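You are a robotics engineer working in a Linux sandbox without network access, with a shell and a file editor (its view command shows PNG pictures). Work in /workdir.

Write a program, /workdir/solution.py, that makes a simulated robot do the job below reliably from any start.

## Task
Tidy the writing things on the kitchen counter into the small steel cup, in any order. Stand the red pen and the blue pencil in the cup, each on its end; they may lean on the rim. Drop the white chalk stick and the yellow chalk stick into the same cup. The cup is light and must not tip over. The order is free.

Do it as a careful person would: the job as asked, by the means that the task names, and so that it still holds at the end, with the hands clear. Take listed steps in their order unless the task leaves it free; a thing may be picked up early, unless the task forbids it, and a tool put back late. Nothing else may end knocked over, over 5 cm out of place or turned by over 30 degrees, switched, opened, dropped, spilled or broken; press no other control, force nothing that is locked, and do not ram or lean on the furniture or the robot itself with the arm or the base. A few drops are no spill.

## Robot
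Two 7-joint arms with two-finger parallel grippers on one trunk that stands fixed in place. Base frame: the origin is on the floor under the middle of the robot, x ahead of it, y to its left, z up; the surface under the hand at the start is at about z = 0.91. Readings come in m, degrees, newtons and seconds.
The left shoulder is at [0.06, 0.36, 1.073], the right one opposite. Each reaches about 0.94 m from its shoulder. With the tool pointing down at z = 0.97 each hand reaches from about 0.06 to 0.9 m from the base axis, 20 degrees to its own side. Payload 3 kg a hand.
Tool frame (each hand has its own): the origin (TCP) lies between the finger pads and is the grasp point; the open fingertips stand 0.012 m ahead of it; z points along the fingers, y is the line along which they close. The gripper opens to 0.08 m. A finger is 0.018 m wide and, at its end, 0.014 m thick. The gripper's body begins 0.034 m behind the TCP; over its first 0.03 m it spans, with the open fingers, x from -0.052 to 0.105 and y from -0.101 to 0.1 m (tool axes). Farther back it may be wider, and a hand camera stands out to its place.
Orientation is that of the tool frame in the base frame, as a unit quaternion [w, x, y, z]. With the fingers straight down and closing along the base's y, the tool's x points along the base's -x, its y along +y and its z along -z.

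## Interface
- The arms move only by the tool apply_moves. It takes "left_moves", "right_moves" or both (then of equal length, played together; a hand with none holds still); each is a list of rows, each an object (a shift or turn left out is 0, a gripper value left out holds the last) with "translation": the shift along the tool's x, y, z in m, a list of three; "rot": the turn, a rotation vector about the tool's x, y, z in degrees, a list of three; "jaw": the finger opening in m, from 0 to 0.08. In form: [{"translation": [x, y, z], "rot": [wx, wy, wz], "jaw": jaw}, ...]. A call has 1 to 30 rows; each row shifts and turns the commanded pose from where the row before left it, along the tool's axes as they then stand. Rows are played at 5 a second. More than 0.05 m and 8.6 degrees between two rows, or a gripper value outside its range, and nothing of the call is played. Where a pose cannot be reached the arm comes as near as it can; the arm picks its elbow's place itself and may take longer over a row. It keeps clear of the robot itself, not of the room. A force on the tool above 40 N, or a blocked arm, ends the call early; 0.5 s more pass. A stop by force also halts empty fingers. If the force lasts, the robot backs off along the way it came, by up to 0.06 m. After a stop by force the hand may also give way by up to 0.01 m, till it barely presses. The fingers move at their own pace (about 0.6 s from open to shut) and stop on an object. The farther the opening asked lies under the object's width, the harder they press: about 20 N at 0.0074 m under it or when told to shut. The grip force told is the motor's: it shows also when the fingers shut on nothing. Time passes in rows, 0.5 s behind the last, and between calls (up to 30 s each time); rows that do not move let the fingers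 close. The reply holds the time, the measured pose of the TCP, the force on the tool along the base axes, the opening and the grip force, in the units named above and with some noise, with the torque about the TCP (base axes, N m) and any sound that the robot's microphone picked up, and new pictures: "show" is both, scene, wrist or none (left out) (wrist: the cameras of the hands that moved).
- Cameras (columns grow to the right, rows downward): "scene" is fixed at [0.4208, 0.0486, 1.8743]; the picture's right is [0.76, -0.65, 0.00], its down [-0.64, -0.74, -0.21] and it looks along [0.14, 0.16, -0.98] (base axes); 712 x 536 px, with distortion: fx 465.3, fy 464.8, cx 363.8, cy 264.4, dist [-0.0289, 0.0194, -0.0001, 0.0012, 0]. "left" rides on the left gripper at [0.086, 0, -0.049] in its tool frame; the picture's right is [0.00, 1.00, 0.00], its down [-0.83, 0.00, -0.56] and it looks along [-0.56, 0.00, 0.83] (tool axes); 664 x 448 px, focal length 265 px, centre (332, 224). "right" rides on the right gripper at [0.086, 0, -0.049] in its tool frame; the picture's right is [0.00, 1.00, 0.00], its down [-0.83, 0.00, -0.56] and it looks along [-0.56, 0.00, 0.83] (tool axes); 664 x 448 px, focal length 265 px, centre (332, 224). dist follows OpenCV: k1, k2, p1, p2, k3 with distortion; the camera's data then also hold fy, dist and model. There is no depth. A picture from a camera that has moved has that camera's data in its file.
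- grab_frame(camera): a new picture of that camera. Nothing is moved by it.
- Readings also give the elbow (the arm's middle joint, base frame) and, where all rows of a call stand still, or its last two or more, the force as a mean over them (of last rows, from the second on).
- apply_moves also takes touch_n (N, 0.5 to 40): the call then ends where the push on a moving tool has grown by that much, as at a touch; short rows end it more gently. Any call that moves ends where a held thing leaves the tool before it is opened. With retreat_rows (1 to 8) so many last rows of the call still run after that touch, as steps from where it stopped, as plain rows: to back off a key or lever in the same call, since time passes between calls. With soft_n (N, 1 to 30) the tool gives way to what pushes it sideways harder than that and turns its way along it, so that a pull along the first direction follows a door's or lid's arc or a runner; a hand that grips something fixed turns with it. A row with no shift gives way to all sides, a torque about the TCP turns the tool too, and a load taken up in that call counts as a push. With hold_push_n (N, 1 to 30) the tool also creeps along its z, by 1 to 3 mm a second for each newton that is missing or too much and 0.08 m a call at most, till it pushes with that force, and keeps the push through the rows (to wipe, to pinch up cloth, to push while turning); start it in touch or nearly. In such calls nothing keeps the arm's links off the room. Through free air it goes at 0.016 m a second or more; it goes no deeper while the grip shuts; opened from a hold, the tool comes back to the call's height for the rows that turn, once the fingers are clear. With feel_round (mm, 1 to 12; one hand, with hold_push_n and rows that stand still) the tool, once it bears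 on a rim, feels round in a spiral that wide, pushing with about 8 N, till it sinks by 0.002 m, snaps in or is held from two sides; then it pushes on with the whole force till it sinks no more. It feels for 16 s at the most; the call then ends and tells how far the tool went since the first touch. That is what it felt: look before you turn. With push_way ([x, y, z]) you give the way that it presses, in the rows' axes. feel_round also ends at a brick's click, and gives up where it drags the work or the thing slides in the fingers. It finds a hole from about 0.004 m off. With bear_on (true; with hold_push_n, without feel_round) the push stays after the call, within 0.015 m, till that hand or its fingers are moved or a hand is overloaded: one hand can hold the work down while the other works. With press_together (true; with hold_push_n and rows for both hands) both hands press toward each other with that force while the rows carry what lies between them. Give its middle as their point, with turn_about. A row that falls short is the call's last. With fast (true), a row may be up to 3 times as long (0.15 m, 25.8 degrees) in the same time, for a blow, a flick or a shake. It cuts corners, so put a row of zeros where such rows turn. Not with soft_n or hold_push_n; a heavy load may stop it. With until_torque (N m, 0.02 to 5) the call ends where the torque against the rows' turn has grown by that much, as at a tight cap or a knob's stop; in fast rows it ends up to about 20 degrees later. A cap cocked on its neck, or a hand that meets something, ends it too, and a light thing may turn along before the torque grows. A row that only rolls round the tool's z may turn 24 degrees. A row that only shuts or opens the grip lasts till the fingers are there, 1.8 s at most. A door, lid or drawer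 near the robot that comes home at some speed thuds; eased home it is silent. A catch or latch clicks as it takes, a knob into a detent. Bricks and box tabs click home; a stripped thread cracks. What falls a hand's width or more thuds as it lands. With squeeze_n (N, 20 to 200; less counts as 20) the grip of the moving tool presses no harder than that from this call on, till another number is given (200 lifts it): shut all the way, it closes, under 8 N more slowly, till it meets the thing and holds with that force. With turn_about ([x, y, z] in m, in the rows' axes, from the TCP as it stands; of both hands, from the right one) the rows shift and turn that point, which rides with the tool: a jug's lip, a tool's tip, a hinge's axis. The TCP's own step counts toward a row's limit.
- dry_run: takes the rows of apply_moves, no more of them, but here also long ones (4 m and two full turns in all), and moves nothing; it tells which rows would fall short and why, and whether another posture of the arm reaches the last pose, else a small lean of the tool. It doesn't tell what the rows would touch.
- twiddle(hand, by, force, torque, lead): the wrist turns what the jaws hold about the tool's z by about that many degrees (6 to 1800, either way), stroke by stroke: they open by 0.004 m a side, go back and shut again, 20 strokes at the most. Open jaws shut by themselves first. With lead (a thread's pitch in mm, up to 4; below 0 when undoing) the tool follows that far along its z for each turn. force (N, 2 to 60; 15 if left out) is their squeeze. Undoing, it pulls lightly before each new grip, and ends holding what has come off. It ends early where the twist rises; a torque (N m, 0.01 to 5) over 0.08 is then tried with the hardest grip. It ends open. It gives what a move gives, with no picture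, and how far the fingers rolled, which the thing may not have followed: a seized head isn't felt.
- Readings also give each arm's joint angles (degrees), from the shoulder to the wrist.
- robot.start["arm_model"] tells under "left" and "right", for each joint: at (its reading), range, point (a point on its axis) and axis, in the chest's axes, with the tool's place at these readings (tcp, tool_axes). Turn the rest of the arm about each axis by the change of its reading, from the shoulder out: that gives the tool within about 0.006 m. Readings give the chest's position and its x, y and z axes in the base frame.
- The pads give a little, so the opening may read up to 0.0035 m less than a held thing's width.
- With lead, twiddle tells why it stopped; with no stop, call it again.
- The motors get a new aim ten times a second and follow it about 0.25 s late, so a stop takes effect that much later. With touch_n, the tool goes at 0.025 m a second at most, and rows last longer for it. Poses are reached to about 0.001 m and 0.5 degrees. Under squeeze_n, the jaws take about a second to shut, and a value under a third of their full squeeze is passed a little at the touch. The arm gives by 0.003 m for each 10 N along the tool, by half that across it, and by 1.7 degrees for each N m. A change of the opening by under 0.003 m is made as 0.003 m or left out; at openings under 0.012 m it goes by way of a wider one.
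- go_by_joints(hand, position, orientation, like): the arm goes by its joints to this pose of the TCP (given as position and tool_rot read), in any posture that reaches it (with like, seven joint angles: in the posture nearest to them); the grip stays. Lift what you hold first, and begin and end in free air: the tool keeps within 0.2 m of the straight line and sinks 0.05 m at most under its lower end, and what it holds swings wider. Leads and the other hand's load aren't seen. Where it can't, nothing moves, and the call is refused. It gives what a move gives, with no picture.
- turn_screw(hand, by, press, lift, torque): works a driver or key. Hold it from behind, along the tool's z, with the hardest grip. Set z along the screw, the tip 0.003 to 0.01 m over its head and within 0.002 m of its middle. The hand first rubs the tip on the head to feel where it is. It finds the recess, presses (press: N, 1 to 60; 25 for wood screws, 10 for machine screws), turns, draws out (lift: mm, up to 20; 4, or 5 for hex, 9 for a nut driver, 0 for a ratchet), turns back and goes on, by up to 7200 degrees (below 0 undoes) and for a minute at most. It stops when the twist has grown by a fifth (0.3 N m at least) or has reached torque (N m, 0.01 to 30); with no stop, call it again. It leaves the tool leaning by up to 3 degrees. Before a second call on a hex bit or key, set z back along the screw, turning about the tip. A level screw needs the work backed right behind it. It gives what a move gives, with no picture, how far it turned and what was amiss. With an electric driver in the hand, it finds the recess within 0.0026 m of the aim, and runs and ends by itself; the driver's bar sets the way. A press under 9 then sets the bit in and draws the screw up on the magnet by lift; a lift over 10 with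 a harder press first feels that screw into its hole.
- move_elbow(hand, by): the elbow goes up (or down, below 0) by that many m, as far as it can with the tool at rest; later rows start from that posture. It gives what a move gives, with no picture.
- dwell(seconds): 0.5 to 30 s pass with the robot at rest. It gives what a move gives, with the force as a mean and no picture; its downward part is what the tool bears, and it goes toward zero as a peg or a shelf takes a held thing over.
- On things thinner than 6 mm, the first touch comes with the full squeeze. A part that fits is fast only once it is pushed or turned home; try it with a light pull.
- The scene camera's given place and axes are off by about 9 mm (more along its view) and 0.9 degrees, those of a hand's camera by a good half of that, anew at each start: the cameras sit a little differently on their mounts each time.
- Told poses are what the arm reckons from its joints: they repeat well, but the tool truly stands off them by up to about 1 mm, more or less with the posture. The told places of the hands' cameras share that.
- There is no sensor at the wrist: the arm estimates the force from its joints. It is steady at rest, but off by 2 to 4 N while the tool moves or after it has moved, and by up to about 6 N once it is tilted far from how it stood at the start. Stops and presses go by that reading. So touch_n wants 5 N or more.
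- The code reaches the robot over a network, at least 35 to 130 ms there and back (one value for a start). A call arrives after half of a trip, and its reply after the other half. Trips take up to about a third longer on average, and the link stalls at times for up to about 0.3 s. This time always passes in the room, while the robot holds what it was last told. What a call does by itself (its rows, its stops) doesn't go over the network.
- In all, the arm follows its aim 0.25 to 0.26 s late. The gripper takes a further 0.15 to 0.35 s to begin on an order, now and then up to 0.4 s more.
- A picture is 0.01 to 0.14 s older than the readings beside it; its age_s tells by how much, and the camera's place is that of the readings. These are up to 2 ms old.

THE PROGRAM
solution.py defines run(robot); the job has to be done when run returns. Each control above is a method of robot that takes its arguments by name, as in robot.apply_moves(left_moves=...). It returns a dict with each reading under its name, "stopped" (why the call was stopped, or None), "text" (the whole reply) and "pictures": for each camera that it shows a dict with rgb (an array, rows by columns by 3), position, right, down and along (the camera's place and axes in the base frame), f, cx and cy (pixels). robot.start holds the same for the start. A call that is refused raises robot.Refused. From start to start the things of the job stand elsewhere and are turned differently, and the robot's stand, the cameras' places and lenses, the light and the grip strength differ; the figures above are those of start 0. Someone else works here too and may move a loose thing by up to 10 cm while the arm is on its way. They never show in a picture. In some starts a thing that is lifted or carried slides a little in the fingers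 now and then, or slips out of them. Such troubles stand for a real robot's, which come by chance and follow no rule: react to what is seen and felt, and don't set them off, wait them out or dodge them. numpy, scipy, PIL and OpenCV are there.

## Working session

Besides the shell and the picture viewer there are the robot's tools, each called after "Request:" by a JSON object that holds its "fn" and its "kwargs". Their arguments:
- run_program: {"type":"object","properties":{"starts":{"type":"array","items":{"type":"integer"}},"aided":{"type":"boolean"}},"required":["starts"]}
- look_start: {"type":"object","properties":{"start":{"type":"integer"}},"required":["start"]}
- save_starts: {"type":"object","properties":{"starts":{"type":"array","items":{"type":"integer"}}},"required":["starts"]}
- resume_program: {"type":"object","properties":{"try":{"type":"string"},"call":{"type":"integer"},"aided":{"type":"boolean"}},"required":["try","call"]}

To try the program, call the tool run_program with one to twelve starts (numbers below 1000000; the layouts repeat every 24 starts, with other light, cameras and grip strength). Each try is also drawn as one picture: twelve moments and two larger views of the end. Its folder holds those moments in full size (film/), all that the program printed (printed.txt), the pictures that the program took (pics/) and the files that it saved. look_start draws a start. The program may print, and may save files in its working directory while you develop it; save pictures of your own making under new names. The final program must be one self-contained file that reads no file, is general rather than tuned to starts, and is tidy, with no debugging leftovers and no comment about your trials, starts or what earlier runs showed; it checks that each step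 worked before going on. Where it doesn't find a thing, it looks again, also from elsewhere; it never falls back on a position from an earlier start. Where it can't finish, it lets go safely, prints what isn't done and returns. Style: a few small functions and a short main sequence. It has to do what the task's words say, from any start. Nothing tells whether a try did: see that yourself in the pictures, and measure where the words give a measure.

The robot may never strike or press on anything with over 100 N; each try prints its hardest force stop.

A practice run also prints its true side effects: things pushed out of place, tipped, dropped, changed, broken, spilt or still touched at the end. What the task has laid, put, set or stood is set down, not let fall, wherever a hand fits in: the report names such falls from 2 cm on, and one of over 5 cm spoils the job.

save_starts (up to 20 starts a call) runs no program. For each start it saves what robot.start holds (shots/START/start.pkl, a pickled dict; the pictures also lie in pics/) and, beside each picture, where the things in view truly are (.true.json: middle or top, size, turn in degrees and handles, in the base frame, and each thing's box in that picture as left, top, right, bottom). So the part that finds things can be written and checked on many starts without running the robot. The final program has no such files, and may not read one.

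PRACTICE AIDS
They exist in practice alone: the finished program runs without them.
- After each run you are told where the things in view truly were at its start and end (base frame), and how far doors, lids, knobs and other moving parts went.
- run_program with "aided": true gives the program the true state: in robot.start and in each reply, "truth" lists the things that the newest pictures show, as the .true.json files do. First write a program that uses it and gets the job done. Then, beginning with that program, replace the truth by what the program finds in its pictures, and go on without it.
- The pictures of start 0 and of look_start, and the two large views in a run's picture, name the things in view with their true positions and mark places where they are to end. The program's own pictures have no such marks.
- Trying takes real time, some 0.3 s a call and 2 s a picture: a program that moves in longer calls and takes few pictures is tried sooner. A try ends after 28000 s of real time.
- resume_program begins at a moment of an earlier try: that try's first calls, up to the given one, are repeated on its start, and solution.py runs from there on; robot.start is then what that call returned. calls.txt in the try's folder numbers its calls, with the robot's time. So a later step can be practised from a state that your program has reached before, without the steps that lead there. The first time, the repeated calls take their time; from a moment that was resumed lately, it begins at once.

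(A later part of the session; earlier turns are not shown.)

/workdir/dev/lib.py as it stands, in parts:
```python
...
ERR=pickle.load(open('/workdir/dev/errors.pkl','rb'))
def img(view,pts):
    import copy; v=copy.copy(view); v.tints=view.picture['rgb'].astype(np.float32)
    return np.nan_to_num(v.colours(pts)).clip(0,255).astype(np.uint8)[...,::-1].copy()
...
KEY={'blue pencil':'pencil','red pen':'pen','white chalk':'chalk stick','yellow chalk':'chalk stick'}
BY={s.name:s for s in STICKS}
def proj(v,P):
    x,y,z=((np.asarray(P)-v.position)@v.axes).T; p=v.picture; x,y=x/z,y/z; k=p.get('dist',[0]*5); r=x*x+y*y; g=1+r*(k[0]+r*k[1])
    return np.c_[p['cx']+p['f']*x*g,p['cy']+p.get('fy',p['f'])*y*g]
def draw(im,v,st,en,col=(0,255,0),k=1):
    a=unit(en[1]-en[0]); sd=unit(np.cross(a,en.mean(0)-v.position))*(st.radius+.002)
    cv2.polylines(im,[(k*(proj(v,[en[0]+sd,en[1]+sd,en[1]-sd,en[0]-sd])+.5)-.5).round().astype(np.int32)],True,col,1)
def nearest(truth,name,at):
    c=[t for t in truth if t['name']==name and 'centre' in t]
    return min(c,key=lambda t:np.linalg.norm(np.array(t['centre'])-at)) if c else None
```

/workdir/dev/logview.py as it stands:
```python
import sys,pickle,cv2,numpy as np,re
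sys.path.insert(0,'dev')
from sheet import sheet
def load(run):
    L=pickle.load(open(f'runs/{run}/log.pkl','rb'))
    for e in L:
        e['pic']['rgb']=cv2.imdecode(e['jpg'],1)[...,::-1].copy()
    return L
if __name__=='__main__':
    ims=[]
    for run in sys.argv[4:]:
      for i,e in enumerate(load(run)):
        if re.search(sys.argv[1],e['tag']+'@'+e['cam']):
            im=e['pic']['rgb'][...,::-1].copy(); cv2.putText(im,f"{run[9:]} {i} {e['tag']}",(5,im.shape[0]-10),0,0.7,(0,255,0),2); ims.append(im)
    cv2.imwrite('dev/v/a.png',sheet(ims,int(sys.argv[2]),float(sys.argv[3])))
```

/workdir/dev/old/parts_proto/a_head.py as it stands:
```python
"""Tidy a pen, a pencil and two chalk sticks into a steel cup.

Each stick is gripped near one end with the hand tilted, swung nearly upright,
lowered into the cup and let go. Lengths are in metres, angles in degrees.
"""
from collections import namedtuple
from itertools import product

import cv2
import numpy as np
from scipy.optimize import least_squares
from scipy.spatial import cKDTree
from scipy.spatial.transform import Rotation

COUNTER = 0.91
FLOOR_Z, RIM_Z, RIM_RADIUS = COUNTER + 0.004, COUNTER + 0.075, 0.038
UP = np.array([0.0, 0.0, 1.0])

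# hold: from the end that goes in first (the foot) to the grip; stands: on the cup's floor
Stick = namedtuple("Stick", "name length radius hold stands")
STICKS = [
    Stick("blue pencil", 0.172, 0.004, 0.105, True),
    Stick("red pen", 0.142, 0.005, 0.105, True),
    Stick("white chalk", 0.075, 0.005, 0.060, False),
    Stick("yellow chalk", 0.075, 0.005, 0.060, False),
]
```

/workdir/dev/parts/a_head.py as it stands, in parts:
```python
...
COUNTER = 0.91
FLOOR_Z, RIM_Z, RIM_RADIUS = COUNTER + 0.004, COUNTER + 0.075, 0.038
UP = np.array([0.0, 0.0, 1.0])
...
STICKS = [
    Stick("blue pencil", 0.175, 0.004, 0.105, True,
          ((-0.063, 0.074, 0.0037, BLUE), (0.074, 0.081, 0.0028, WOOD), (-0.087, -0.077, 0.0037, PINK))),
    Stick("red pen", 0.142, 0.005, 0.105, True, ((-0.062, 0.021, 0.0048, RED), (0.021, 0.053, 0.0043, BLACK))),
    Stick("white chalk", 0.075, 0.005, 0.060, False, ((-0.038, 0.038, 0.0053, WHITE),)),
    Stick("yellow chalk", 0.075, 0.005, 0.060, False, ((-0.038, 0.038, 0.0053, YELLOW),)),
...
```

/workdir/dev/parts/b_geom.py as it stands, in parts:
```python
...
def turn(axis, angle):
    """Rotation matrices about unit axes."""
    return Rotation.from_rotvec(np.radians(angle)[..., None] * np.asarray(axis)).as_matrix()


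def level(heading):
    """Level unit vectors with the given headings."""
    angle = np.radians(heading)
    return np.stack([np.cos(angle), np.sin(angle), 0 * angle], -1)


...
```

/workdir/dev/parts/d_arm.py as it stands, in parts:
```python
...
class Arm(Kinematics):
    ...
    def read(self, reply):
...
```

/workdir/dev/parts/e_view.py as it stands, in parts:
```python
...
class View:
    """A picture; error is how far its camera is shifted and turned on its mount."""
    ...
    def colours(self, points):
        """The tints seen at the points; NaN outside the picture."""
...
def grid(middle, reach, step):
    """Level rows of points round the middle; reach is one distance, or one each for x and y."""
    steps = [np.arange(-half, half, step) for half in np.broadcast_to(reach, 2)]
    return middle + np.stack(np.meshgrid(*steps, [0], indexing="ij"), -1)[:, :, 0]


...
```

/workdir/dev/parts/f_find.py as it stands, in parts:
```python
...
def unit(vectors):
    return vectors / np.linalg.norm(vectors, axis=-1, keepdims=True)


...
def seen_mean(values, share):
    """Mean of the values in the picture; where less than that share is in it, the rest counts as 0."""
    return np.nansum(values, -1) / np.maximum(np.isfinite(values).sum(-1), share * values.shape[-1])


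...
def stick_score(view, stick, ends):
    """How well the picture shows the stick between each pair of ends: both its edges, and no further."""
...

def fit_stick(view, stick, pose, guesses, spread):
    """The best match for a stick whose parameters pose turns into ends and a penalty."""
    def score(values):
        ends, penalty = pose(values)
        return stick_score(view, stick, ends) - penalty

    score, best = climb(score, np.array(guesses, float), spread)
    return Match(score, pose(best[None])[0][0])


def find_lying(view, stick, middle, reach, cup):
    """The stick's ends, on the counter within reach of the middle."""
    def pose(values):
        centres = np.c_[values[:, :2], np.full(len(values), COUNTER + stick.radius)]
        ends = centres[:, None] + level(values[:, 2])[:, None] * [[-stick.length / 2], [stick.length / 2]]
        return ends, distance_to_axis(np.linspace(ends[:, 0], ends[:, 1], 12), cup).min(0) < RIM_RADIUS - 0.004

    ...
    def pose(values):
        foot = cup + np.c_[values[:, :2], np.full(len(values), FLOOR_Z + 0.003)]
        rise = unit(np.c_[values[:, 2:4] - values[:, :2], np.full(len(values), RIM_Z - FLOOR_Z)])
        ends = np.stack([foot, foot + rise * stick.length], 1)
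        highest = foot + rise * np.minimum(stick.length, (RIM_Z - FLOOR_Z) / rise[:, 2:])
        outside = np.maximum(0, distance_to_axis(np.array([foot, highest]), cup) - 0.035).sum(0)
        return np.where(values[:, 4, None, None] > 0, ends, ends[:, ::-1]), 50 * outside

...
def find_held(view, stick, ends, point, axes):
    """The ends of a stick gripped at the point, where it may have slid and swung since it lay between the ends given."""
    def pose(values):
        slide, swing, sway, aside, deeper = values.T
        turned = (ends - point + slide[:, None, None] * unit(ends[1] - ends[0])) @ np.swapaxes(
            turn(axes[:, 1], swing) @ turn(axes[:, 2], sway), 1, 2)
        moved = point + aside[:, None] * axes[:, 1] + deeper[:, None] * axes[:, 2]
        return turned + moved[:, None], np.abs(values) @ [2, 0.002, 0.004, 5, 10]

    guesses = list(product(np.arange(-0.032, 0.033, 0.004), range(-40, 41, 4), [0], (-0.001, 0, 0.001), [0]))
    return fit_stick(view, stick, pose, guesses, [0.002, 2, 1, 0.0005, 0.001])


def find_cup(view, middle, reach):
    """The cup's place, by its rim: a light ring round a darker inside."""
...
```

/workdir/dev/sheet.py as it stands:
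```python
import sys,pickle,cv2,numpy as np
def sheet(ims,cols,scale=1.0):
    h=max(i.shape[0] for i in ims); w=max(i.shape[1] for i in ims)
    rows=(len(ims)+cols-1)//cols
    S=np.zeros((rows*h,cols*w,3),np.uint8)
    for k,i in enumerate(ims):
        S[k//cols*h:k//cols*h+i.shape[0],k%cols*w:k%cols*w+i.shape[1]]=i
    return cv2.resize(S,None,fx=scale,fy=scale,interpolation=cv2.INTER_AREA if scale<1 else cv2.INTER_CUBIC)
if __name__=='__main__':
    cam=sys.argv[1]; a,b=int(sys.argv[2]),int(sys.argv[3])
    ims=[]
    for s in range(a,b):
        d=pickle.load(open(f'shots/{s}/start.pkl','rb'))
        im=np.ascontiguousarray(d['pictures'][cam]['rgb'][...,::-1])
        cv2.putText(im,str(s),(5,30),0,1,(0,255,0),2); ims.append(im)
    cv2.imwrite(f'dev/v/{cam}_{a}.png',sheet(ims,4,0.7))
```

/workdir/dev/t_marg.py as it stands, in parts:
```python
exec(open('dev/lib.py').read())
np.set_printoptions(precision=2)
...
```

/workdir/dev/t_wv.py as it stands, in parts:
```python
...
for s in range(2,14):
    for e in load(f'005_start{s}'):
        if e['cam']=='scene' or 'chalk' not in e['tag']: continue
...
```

View /workdir/dev/v/a.png

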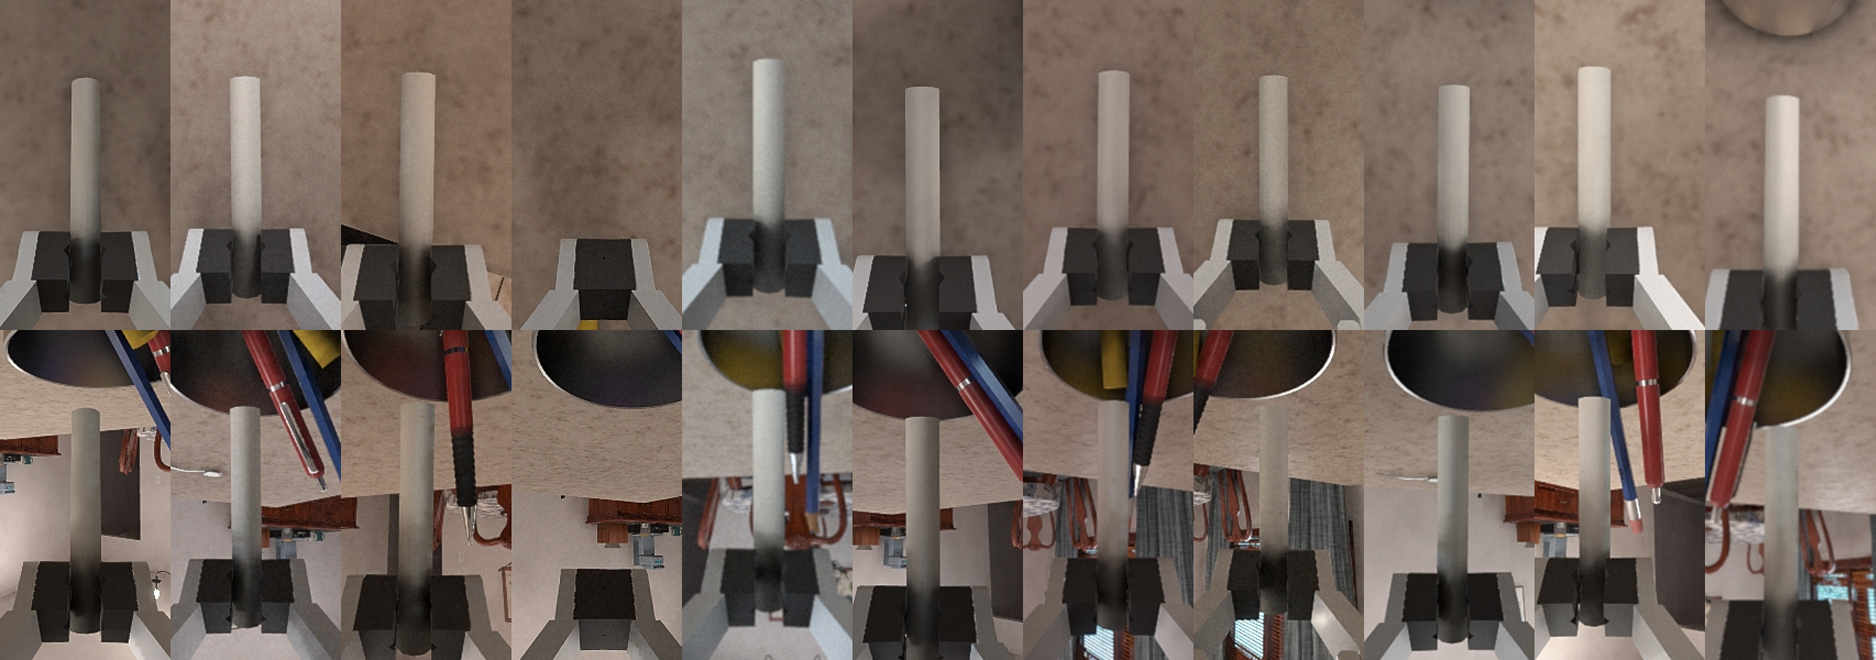

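```bash
cd /workdir; python3 - <<'EOF'
s=open('dev/parts/f_find.py').read()
s=s.replace('''def fit_stick(view, stick, pose, guesses, spread):
    """The best match for a stick whose parameters pose turns into ends and a penalty."""
    def score(values):
        ends, penalty = pose(values)
        return stick_score(view, stick, ends) - penalty
''','''def outline_score(view, stick, ends):
    """How well the picture shows a plain stick's outline near its second end, whatever lies behind it."""
    def step(points, outward):
        deep, inner, outer = (view.colours(points + outward * offset) for offset in (-0.0022, -0.0007, 0.0007))
        edge, rough = (np.tanh(np.linalg.norm(inner - other, axis=-1) / 0.07) for other in (outer, deep))
        return seen_mean(edge - rough, 1)

    radius, along = stick.bands[0][2], unit(ends[:, 1] - ends[:, 0])[:, None]
    points = ends[:, 1:] - np.arange(0, 0.036, 0.001)[:, None] * along
    across = unit(np.cross(along, points - view.position))
    facing = np.cross(along, across[:, :1])
    face = points[:, :1] + radius * (across[:, :1] * level(np.arange(-40, 41, 10))[:, 1:2] + facing * level(np.arange(-40, 41, 10))[:, :1])
    axis = view.colours(points)
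    breaks = np.tanh(np.linalg.norm(axis[:, 4:] - axis[:, 2:-2], axis=-1) / 0.07).max(1)
    return 0.4 * (step(points + radius * across, across) + step(points - radius * across, -across) + step(face, along)) - 0.3 * np.nan_to_num(breaks, nan=1)


def fit_stick(view, stick, pose, guesses, spread, rate=stick_score):
    """The best match for a stick whose parameters pose turns into ends and a penalty."""
    def score(values):
        ends, penalty = pose(values)
        return rate(view, stick, ends) - penalty
''')
s=s.replace('''    guesses = list(product(np.arange(-0.032, 0.033, 0.004), range(-40, 41, 4), [0], (-0.001, 0, 0.001), [0]))
    return fit_stick(view, stick, pose, guesses, [0.002, 2, 1, 0.0005, 0.001])''','''    guesses = list(product(np.arange(-0.03, 0.031, 0.002), range(-40, 41, 4), (-1.5, 0, 1.5), (-0.0007, 0, 0.0007), [0]))
    return fit_stick(view, stick, pose, guesses, [0.002, 2, 1, 0.0005, 0.001], stick_score if stick.stands else outline_score)''')
open('dev/parts/f_find.py','w').write(s)
EOF
cat > dev/t_held.py <<'EOF'
exec(open('dev/lib.py').read())
ims=[]; R={}
for s in range(2,14):
    L=load(f'005_start{s}')
    for e in L:
        if e['cam']=='scene': continue
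        name,tag=e['tag'].split(':'); v=View(e['pic'],ERR[s][e['cam']]); pos,ax,w=e['pose']; st=BY[name]
        if len(sys.argv)>1 and sys.argv[1] not in name: continue
        t=nearest(e['truth'],KEY[name],pos)
        if tag=='hover':
            cands=[x for x in STICKS if KEY[x.name]==KEY[name]]; cup=np.zeros(3)
            m,real=max([(find_lying(v,x,np.array(t['centre']),0.03+x.length/2,cup),x) for x in cands],key=lambda r:r[0].score-100*np.linalg.norm(r[0].place.mean(0)-t['centre'])); last=m.place
        elif tag=='shut' and t:
            a=unit(ax[:,0]*[1,1,0]); sg=np.sign(a@(last[1]-last[0])) if st.stands else 1; pt=pos+0.006*ax[:,2]; pt[2]=COUNTER+st.radius
            foot=pt+a*((t['centre']-pt)@a+st.length/2); en=np.array([foot-a*st.length,foot])[::int(sg)]; tool=((en-pos)@ax,(pt-pos)@ax)
        elif tag in('lifted','entry') and w>0.003 and t:
            en=pos+tool[0]@ax.T; pt=pos+ax@tool[1]; k=1 if sg>0 else 0
            if np.linalg.norm(t['centre']-en.mean(0))>0.003: continue
            for case,(sl,sw) in dict(same=(0,0),slid=(0.012,0),swung=(0,15),back=(0,-15),both=(0.008,10)).items():
                prior=pt+(en-pt-sl*unit(en[k]-en[1-k]))@turn(ax[:,1],np.array(float(sw))).T
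                m=find_held(v,real,prior,pt,ax); er=1000*np.linalg.norm(m.place[k]-en[k]); R.setdefault((real.name,tag,case),[]).append((er,m.score))
                if tag=='entry' and er>8 and case=='same':
                    im=v.picture['rgb'][...,::-1].copy(); draw(im,v,real,m.place); im=im[:,230:430].copy(); cv2.putText(im,f'{s} {case} {er:.0f}',(2,440),0,.6,(0,255,0),2); ims.append(im)
for k in sorted(R): print(k,[int(round(x)) for x in sorted(np.array(R[k])[:,0])],'score',np.percentile(np.array(R[k])[:,1],[0,50]).round(2).tolist())
if ims: cv2.imwrite('dev/v/a.png',sheet(ims,9,1))
EOF
time python3 dev/t_held.py chalk
```

```text
('white chalk', 'entry', 'back') [1, 1, 2, 2, 3, 4, 4, 6, 7] score [0.36, 0.6]
('white chalk', 'entry', 'both') [1, 2, 2, 2, 3, 4, 6, 6, 7] score [0.39, 0.62]
('white chalk', 'entry', 'same') [1, 1, 2, 2, 3, 3, 4, 5, 7] score [0.39, 0.63]
('white chalk', 'entry', 'slid') [0, 1, 2, 2, 3, 4, 5, 7, 7] score [0.36, 0.61]
('white chalk', 'entry', 'swung') [1, 1, 2, 3, 3, 3, 4, 5, 6] score [0.39, 0.62]
('white chalk', 'lifted', 'back') [2, 3, 3, 6, 6, 6, 7, 7, 7, 7] score [0.58, 0.78]
('white chalk', 'lifted', 'both') [1, 1, 1, 1, 2, 3, 3, 4, 4, 5] score [0.57, 0.77]
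('white chalk', 'lifted', 'same') [1, 2, 2, 2, 2, 2, 3, 3, 5, 7] score [0.6, 0.8]
('white chalk', 'lifted', 'slid') [1, 1, 2, 2, 2, 2, 3, 3, 3, 4] score [0.57, 0.78]
('white chalk', 'lifted', 'swung') [1, 1, 2, 2, 2, 3, 3, 3, 3, 5] score [0.57, 0.78]
('yellow chalk', 'entry', 'back') [8, 13, 18, 18, 23, 24, 24, 26, 26, 28, 29] score [0.19, 0.39]
('yellow chalk', 'entry', 'both') [4, 12, 15, 19, 23, 23, 23, 25, 28, 31, 32] score [0.17, 0.32]
('yellow chalk', 'entry', 'same') [8, 12, 12, 17, 21, 23, 25, 27, 27, 30, 31] score [0.19, 0.34]
('yellow chalk', 'entry', 'slid') [8, 12, 12, 17, 17, 23, 25, 27, 28, 30, 31] score [0.17, 0.31]
('yellow chalk', 'entry', 'swung') [4, 5, 9, 17, 23, 24, 24, 24, 26, 28, 29] score [0.17, 0.34]
('yellow chalk', 'lifted', 'back') [10, 14, 17, 18, 18, 19, 19, 20, 24, 25, 25] score [0.37, 0.5]
('yellow chalk', 'lifted', 'both') [9, 10, 11, 14, 15, 17, 20, 22, 24, 25, 32] score [0.3, 0.45]
('yellow chalk', 'lifted', 'same') [8, 9, 14, 18, 19, 19, 20, 21, 24, 24, 25] score [0.34, 0.49]
('yellow chalk', 'lifted', 'slid') [7, 8, 14, 18, 19, 19, 20, 20, 24, 24, 25] score [0.32, 0.47]
('yellow chalk', 'lifted', 'swung') [11, 14, 15, 15, 18, 18, 20, 23, 24, 25, 28] score [0.32, 0.47]
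real	0m37.338s
user	1m4.282s
sys	0m0.777s
```

```bash
cd /workdir; sed -i 's/stick_score if stick.stands else outline_score/outline_score if stick.bands[0][3] == WHITE else stick_score/' dev/parts/f_find.py; export OMP_NUM_THREADS=1 OPENBLAS_NUM_THREADS=1; (python3 dev/t_held.py yellow | grep yellow; python3 dev/t_held.py pencil) > /tmp/a.txt & python3 dev/t_held.py red; wait; cat /tmp/a.txt
```

```text
('red pen', 'entry', 'back') [3, 4, 5, 5, 5, 8, 11, 12, 12, 13, 14, 16] score [0.58, 0.69]
('red pen', 'entry', 'both') [2, 2, 2, 2, 2, 3, 4, 5, 7, 8, 9, 15] score [0.53, 0.67]
('red pen', 'entry', 'same') [1, 2, 2, 2, 2, 3, 3, 4, 4, 6, 8, 16] score [0.58, 0.7]
('red pen', 'entry', 'slid') [1, 1, 2, 2, 2, 3, 3, 4, 6, 6, 8, 16] score [0.55, 0.68]
('red pen', 'entry', 'swung') [1, 1, 2, 2, 2, 3, 5, 5, 8, 9, 9, 16] score [0.55, 0.67]
('red pen', 'lifted', 'back') [2, 4, 4, 4, 5, 5, 5, 5, 6, 8, 10, 10, 10, 13, 14] score [0.76, 0.85]
('red pen', 'lifted', 'both') [3, 4, 4, 4, 4, 4, 4, 5, 5, 6, 6, 6, 8, 8, 9] score [0.78, 0.84]
('red pen', 'lifted', 'same') [1, 2, 3, 4, 4, 4, 4, 4, 4, 5, 5, 6, 6, 8, 10] score [0.79, 0.87]
('red pen', 'lifted', 'slid') [2, 2, 2, 3, 4, 4, 5, 5, 5, 5, 6, 6, 6, 7, 11] score [0.78, 0.85]
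('red pen', 'lifted', 'swung') [3, 3, 3, 4, 4, 4, 5, 5, 5, 5, 5, 6, 6, 8, 8] score [0.78, 0.85]
('yellow chalk', 'entry', 'back') [2] score [0.69, 0.69]
('yellow chalk', 'entry', 'both') [2] score [0.69, 0.69]
('yellow chalk', 'entry', 'same') [1] score [0.72, 0.72]
('yellow chalk', 'entry', 'slid') [1] score [0.69, 0.69]
('yellow chalk', 'entry', 'swung') [1] score [0.69, 0.69]
('yellow chalk', 'lifted', 'back') [6] score [0.81, 0.81]
('yellow chalk', 'lifted', 'both') [2] score [0.79, 0.79]
('yellow chalk', 'lifted', 'same') [1] score [0.83, 0.83]
('yellow chalk', 'lifted', 'slid') [1] score [0.8, 0.8]
('yellow chalk', 'lifted', 'swung') [2] score [0.8, 0.8]
('blue pencil', 'entry', 'back') [1, 2, 3, 7, 7, 8, 18, 19, 20, 31, 32] score [0.56, 0.6]
('blue pencil', 'entry', 'both') [2, 2, 3, 3, 4, 5, 5, 8, 10, 11, 15] score [0.54, 0.58]
('blue pencil', 'entry', 'same') [1, 2, 2, 2, 2, 3, 3, 5, 6, 7, 10] score [0.58, 0.62]
('blue pencil', 'entry', 'slid') [1, 2, 2, 2, 3, 3, 3, 4, 5, 7, 10] score [0.56, 0.6]
('blue pencil', 'entry', 'swung') [2, 2, 3, 3, 3, 3, 3, 3, 4, 5, 10] score [0.55, 0.58]
('blue pencil', 'lifted', 'back') [2, 3, 5, 5, 5, 5, 6, 8, 9, 9, 13, 16, 17] score [0.6, 0.74]
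('blue pencil', 'lifted', 'both') [1, 2, 2, 2, 5, 6, 7, 9, 9, 9, 10, 11, 13] score [0.62, 0.72]
('blue pencil', 'lifted', 'same') [1, 2, 2, 2, 2, 2, 2, 2, 2, 5, 8, 9, 10] score [0.63, 0.76]
('blue pencil', 'lifted', 'slid') [1, 1, 2, 2, 2, 2, 3, 5, 6, 8, 9, 10, 11] score [0.61, 0.74]
('blue pencil', 'lifted', 'swung') [1, 1, 2, 2, 2, 4, 4, 5, 5, 6, 8, 8, 9] score [0.61, 0.73]
```

```bash
cd /workdir; cat >> dev/parts/f_find.py <<'EOF'


def find_flat_things(view):
    """Points of the counter that are much lighter or darker than their surroundings."""
    points = grid(MIDDLE + UP * (COUNTER + 0.005), REACH, 0.002)
    light = (100 * np.nan_to_num(view.colours(points)[..., 0])).astype(np.uint8)
    return points[np.abs(cv2.medianBlur(light, 3).astype(int) - cv2.medianBlur(light, 21)) > 8]
EOF
sed -i 's/^CAMERAS = .*/MIDDLE, REACH = np.array([0.7, 0.0, 0.0]), (0.4, 0.75)  # the area that is searched\n&/' dev/parts/a_head.py
cat > dev/t_cup.py <<'EOF'
exec(open('dev/lib.py').read())
ims=[]; R={}
for s in range(2,14):
    L=load(f'005_start{s}'); C=load(f'006_start{s}')
    cup=np.array([t for t in C[0]['truth'] if t['name']=='grounds cup'][0]['centre'])*[1,1,0]
    v=View(C[0]['pic'],ERR[s]['scene']); P=find_flat_things(v)
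    im=img(v,grid(MIDDLE+UP*COUNTER,REACH,0.002)); ij=((P[:,:2]-MIDDLE[:2]+REACH)/0.002).round().astype(int); im[ij[:,0],ij[:,1]]=(0,255,0); ims.append(im[50:350,50:650])
    p=proj(v,[cup+UP*RIM_Z,cup+UP*RIM_Z+[.05,0,0]]); mask=np.zeros(v.tints.shape[:2],np.uint8); cv2.circle(mask,tuple(p[0].astype(int)),int(np.linalg.norm(p[1]-p[0])),1,-1); v.tints[mask>0]=np.nan
    R.setdefault('scene false',[]).append((find_cup(v,MIDDLE,REACH).score,0))
    for e in L:
        if e['cam']!='scene' and e['tag'].endswith(('entry',':in')):
            v=View(e['pic'],ERR[s][e['cam']]); k=('chalk' if 'chalk' in e['tag'] else 'pens')+e['tag'].split(':')[1]
            m=find_cup(v,cup,0.012); R.setdefault(k,[]).append((m.score,1000*np.linalg.norm(m.place-cup)))
            for a in (0,90,180,270): R.setdefault(k+' false',[]).append((find_cup(v,cup+0.06*level(a),0.012).score,0))
for k in sorted(R): r=np.array(R[k]); print(k,np.percentile(r[:,0],[0,10,50,90,100]).round(2).tolist(),np.percentile(r[:,1],[50,90,100]).round(1).tolist())
cv2.imwrite('dev/v/a.png',sheet(ims,3,0.9))
EOF
python3 dev/t_cup.py
```

```text
chalkentry [0.53, 0.54, 0.65, 0.79, 0.81] [1.2, 2.2, 2.8]
chalkentry false [0.08, 0.11, 0.17, 0.27, 0.33] [0.0, 0.0, 0.0]
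chalkin [0.28, 0.44, 0.55, 0.66, 0.69] [1.6, 4.2, 9.1]
chalkin false [0.06, 0.1, 0.16, 0.22, 0.32] [0.0, 0.0, 0.0]
pensentry [0.29, 0.4, 0.59, 0.73, 0.77] [2.3, 4.0, 5.5]
pensentry false [0.0, 0.0, 0.11, 0.16, 0.27] [0.0, 0.0, 0.0]
pensin [0.26, 0.47, 0.65, 0.69, 0.75] [1.6, 3.7, 5.7]
pensin false [0.07, 0.11, 0.16, 0.22, 0.34] [0.0, 0.0, 0.0]
scene false [0.26, 0.28, 0.3, 0.35, 0.36] [0.0, 0.0, 0.0]
```

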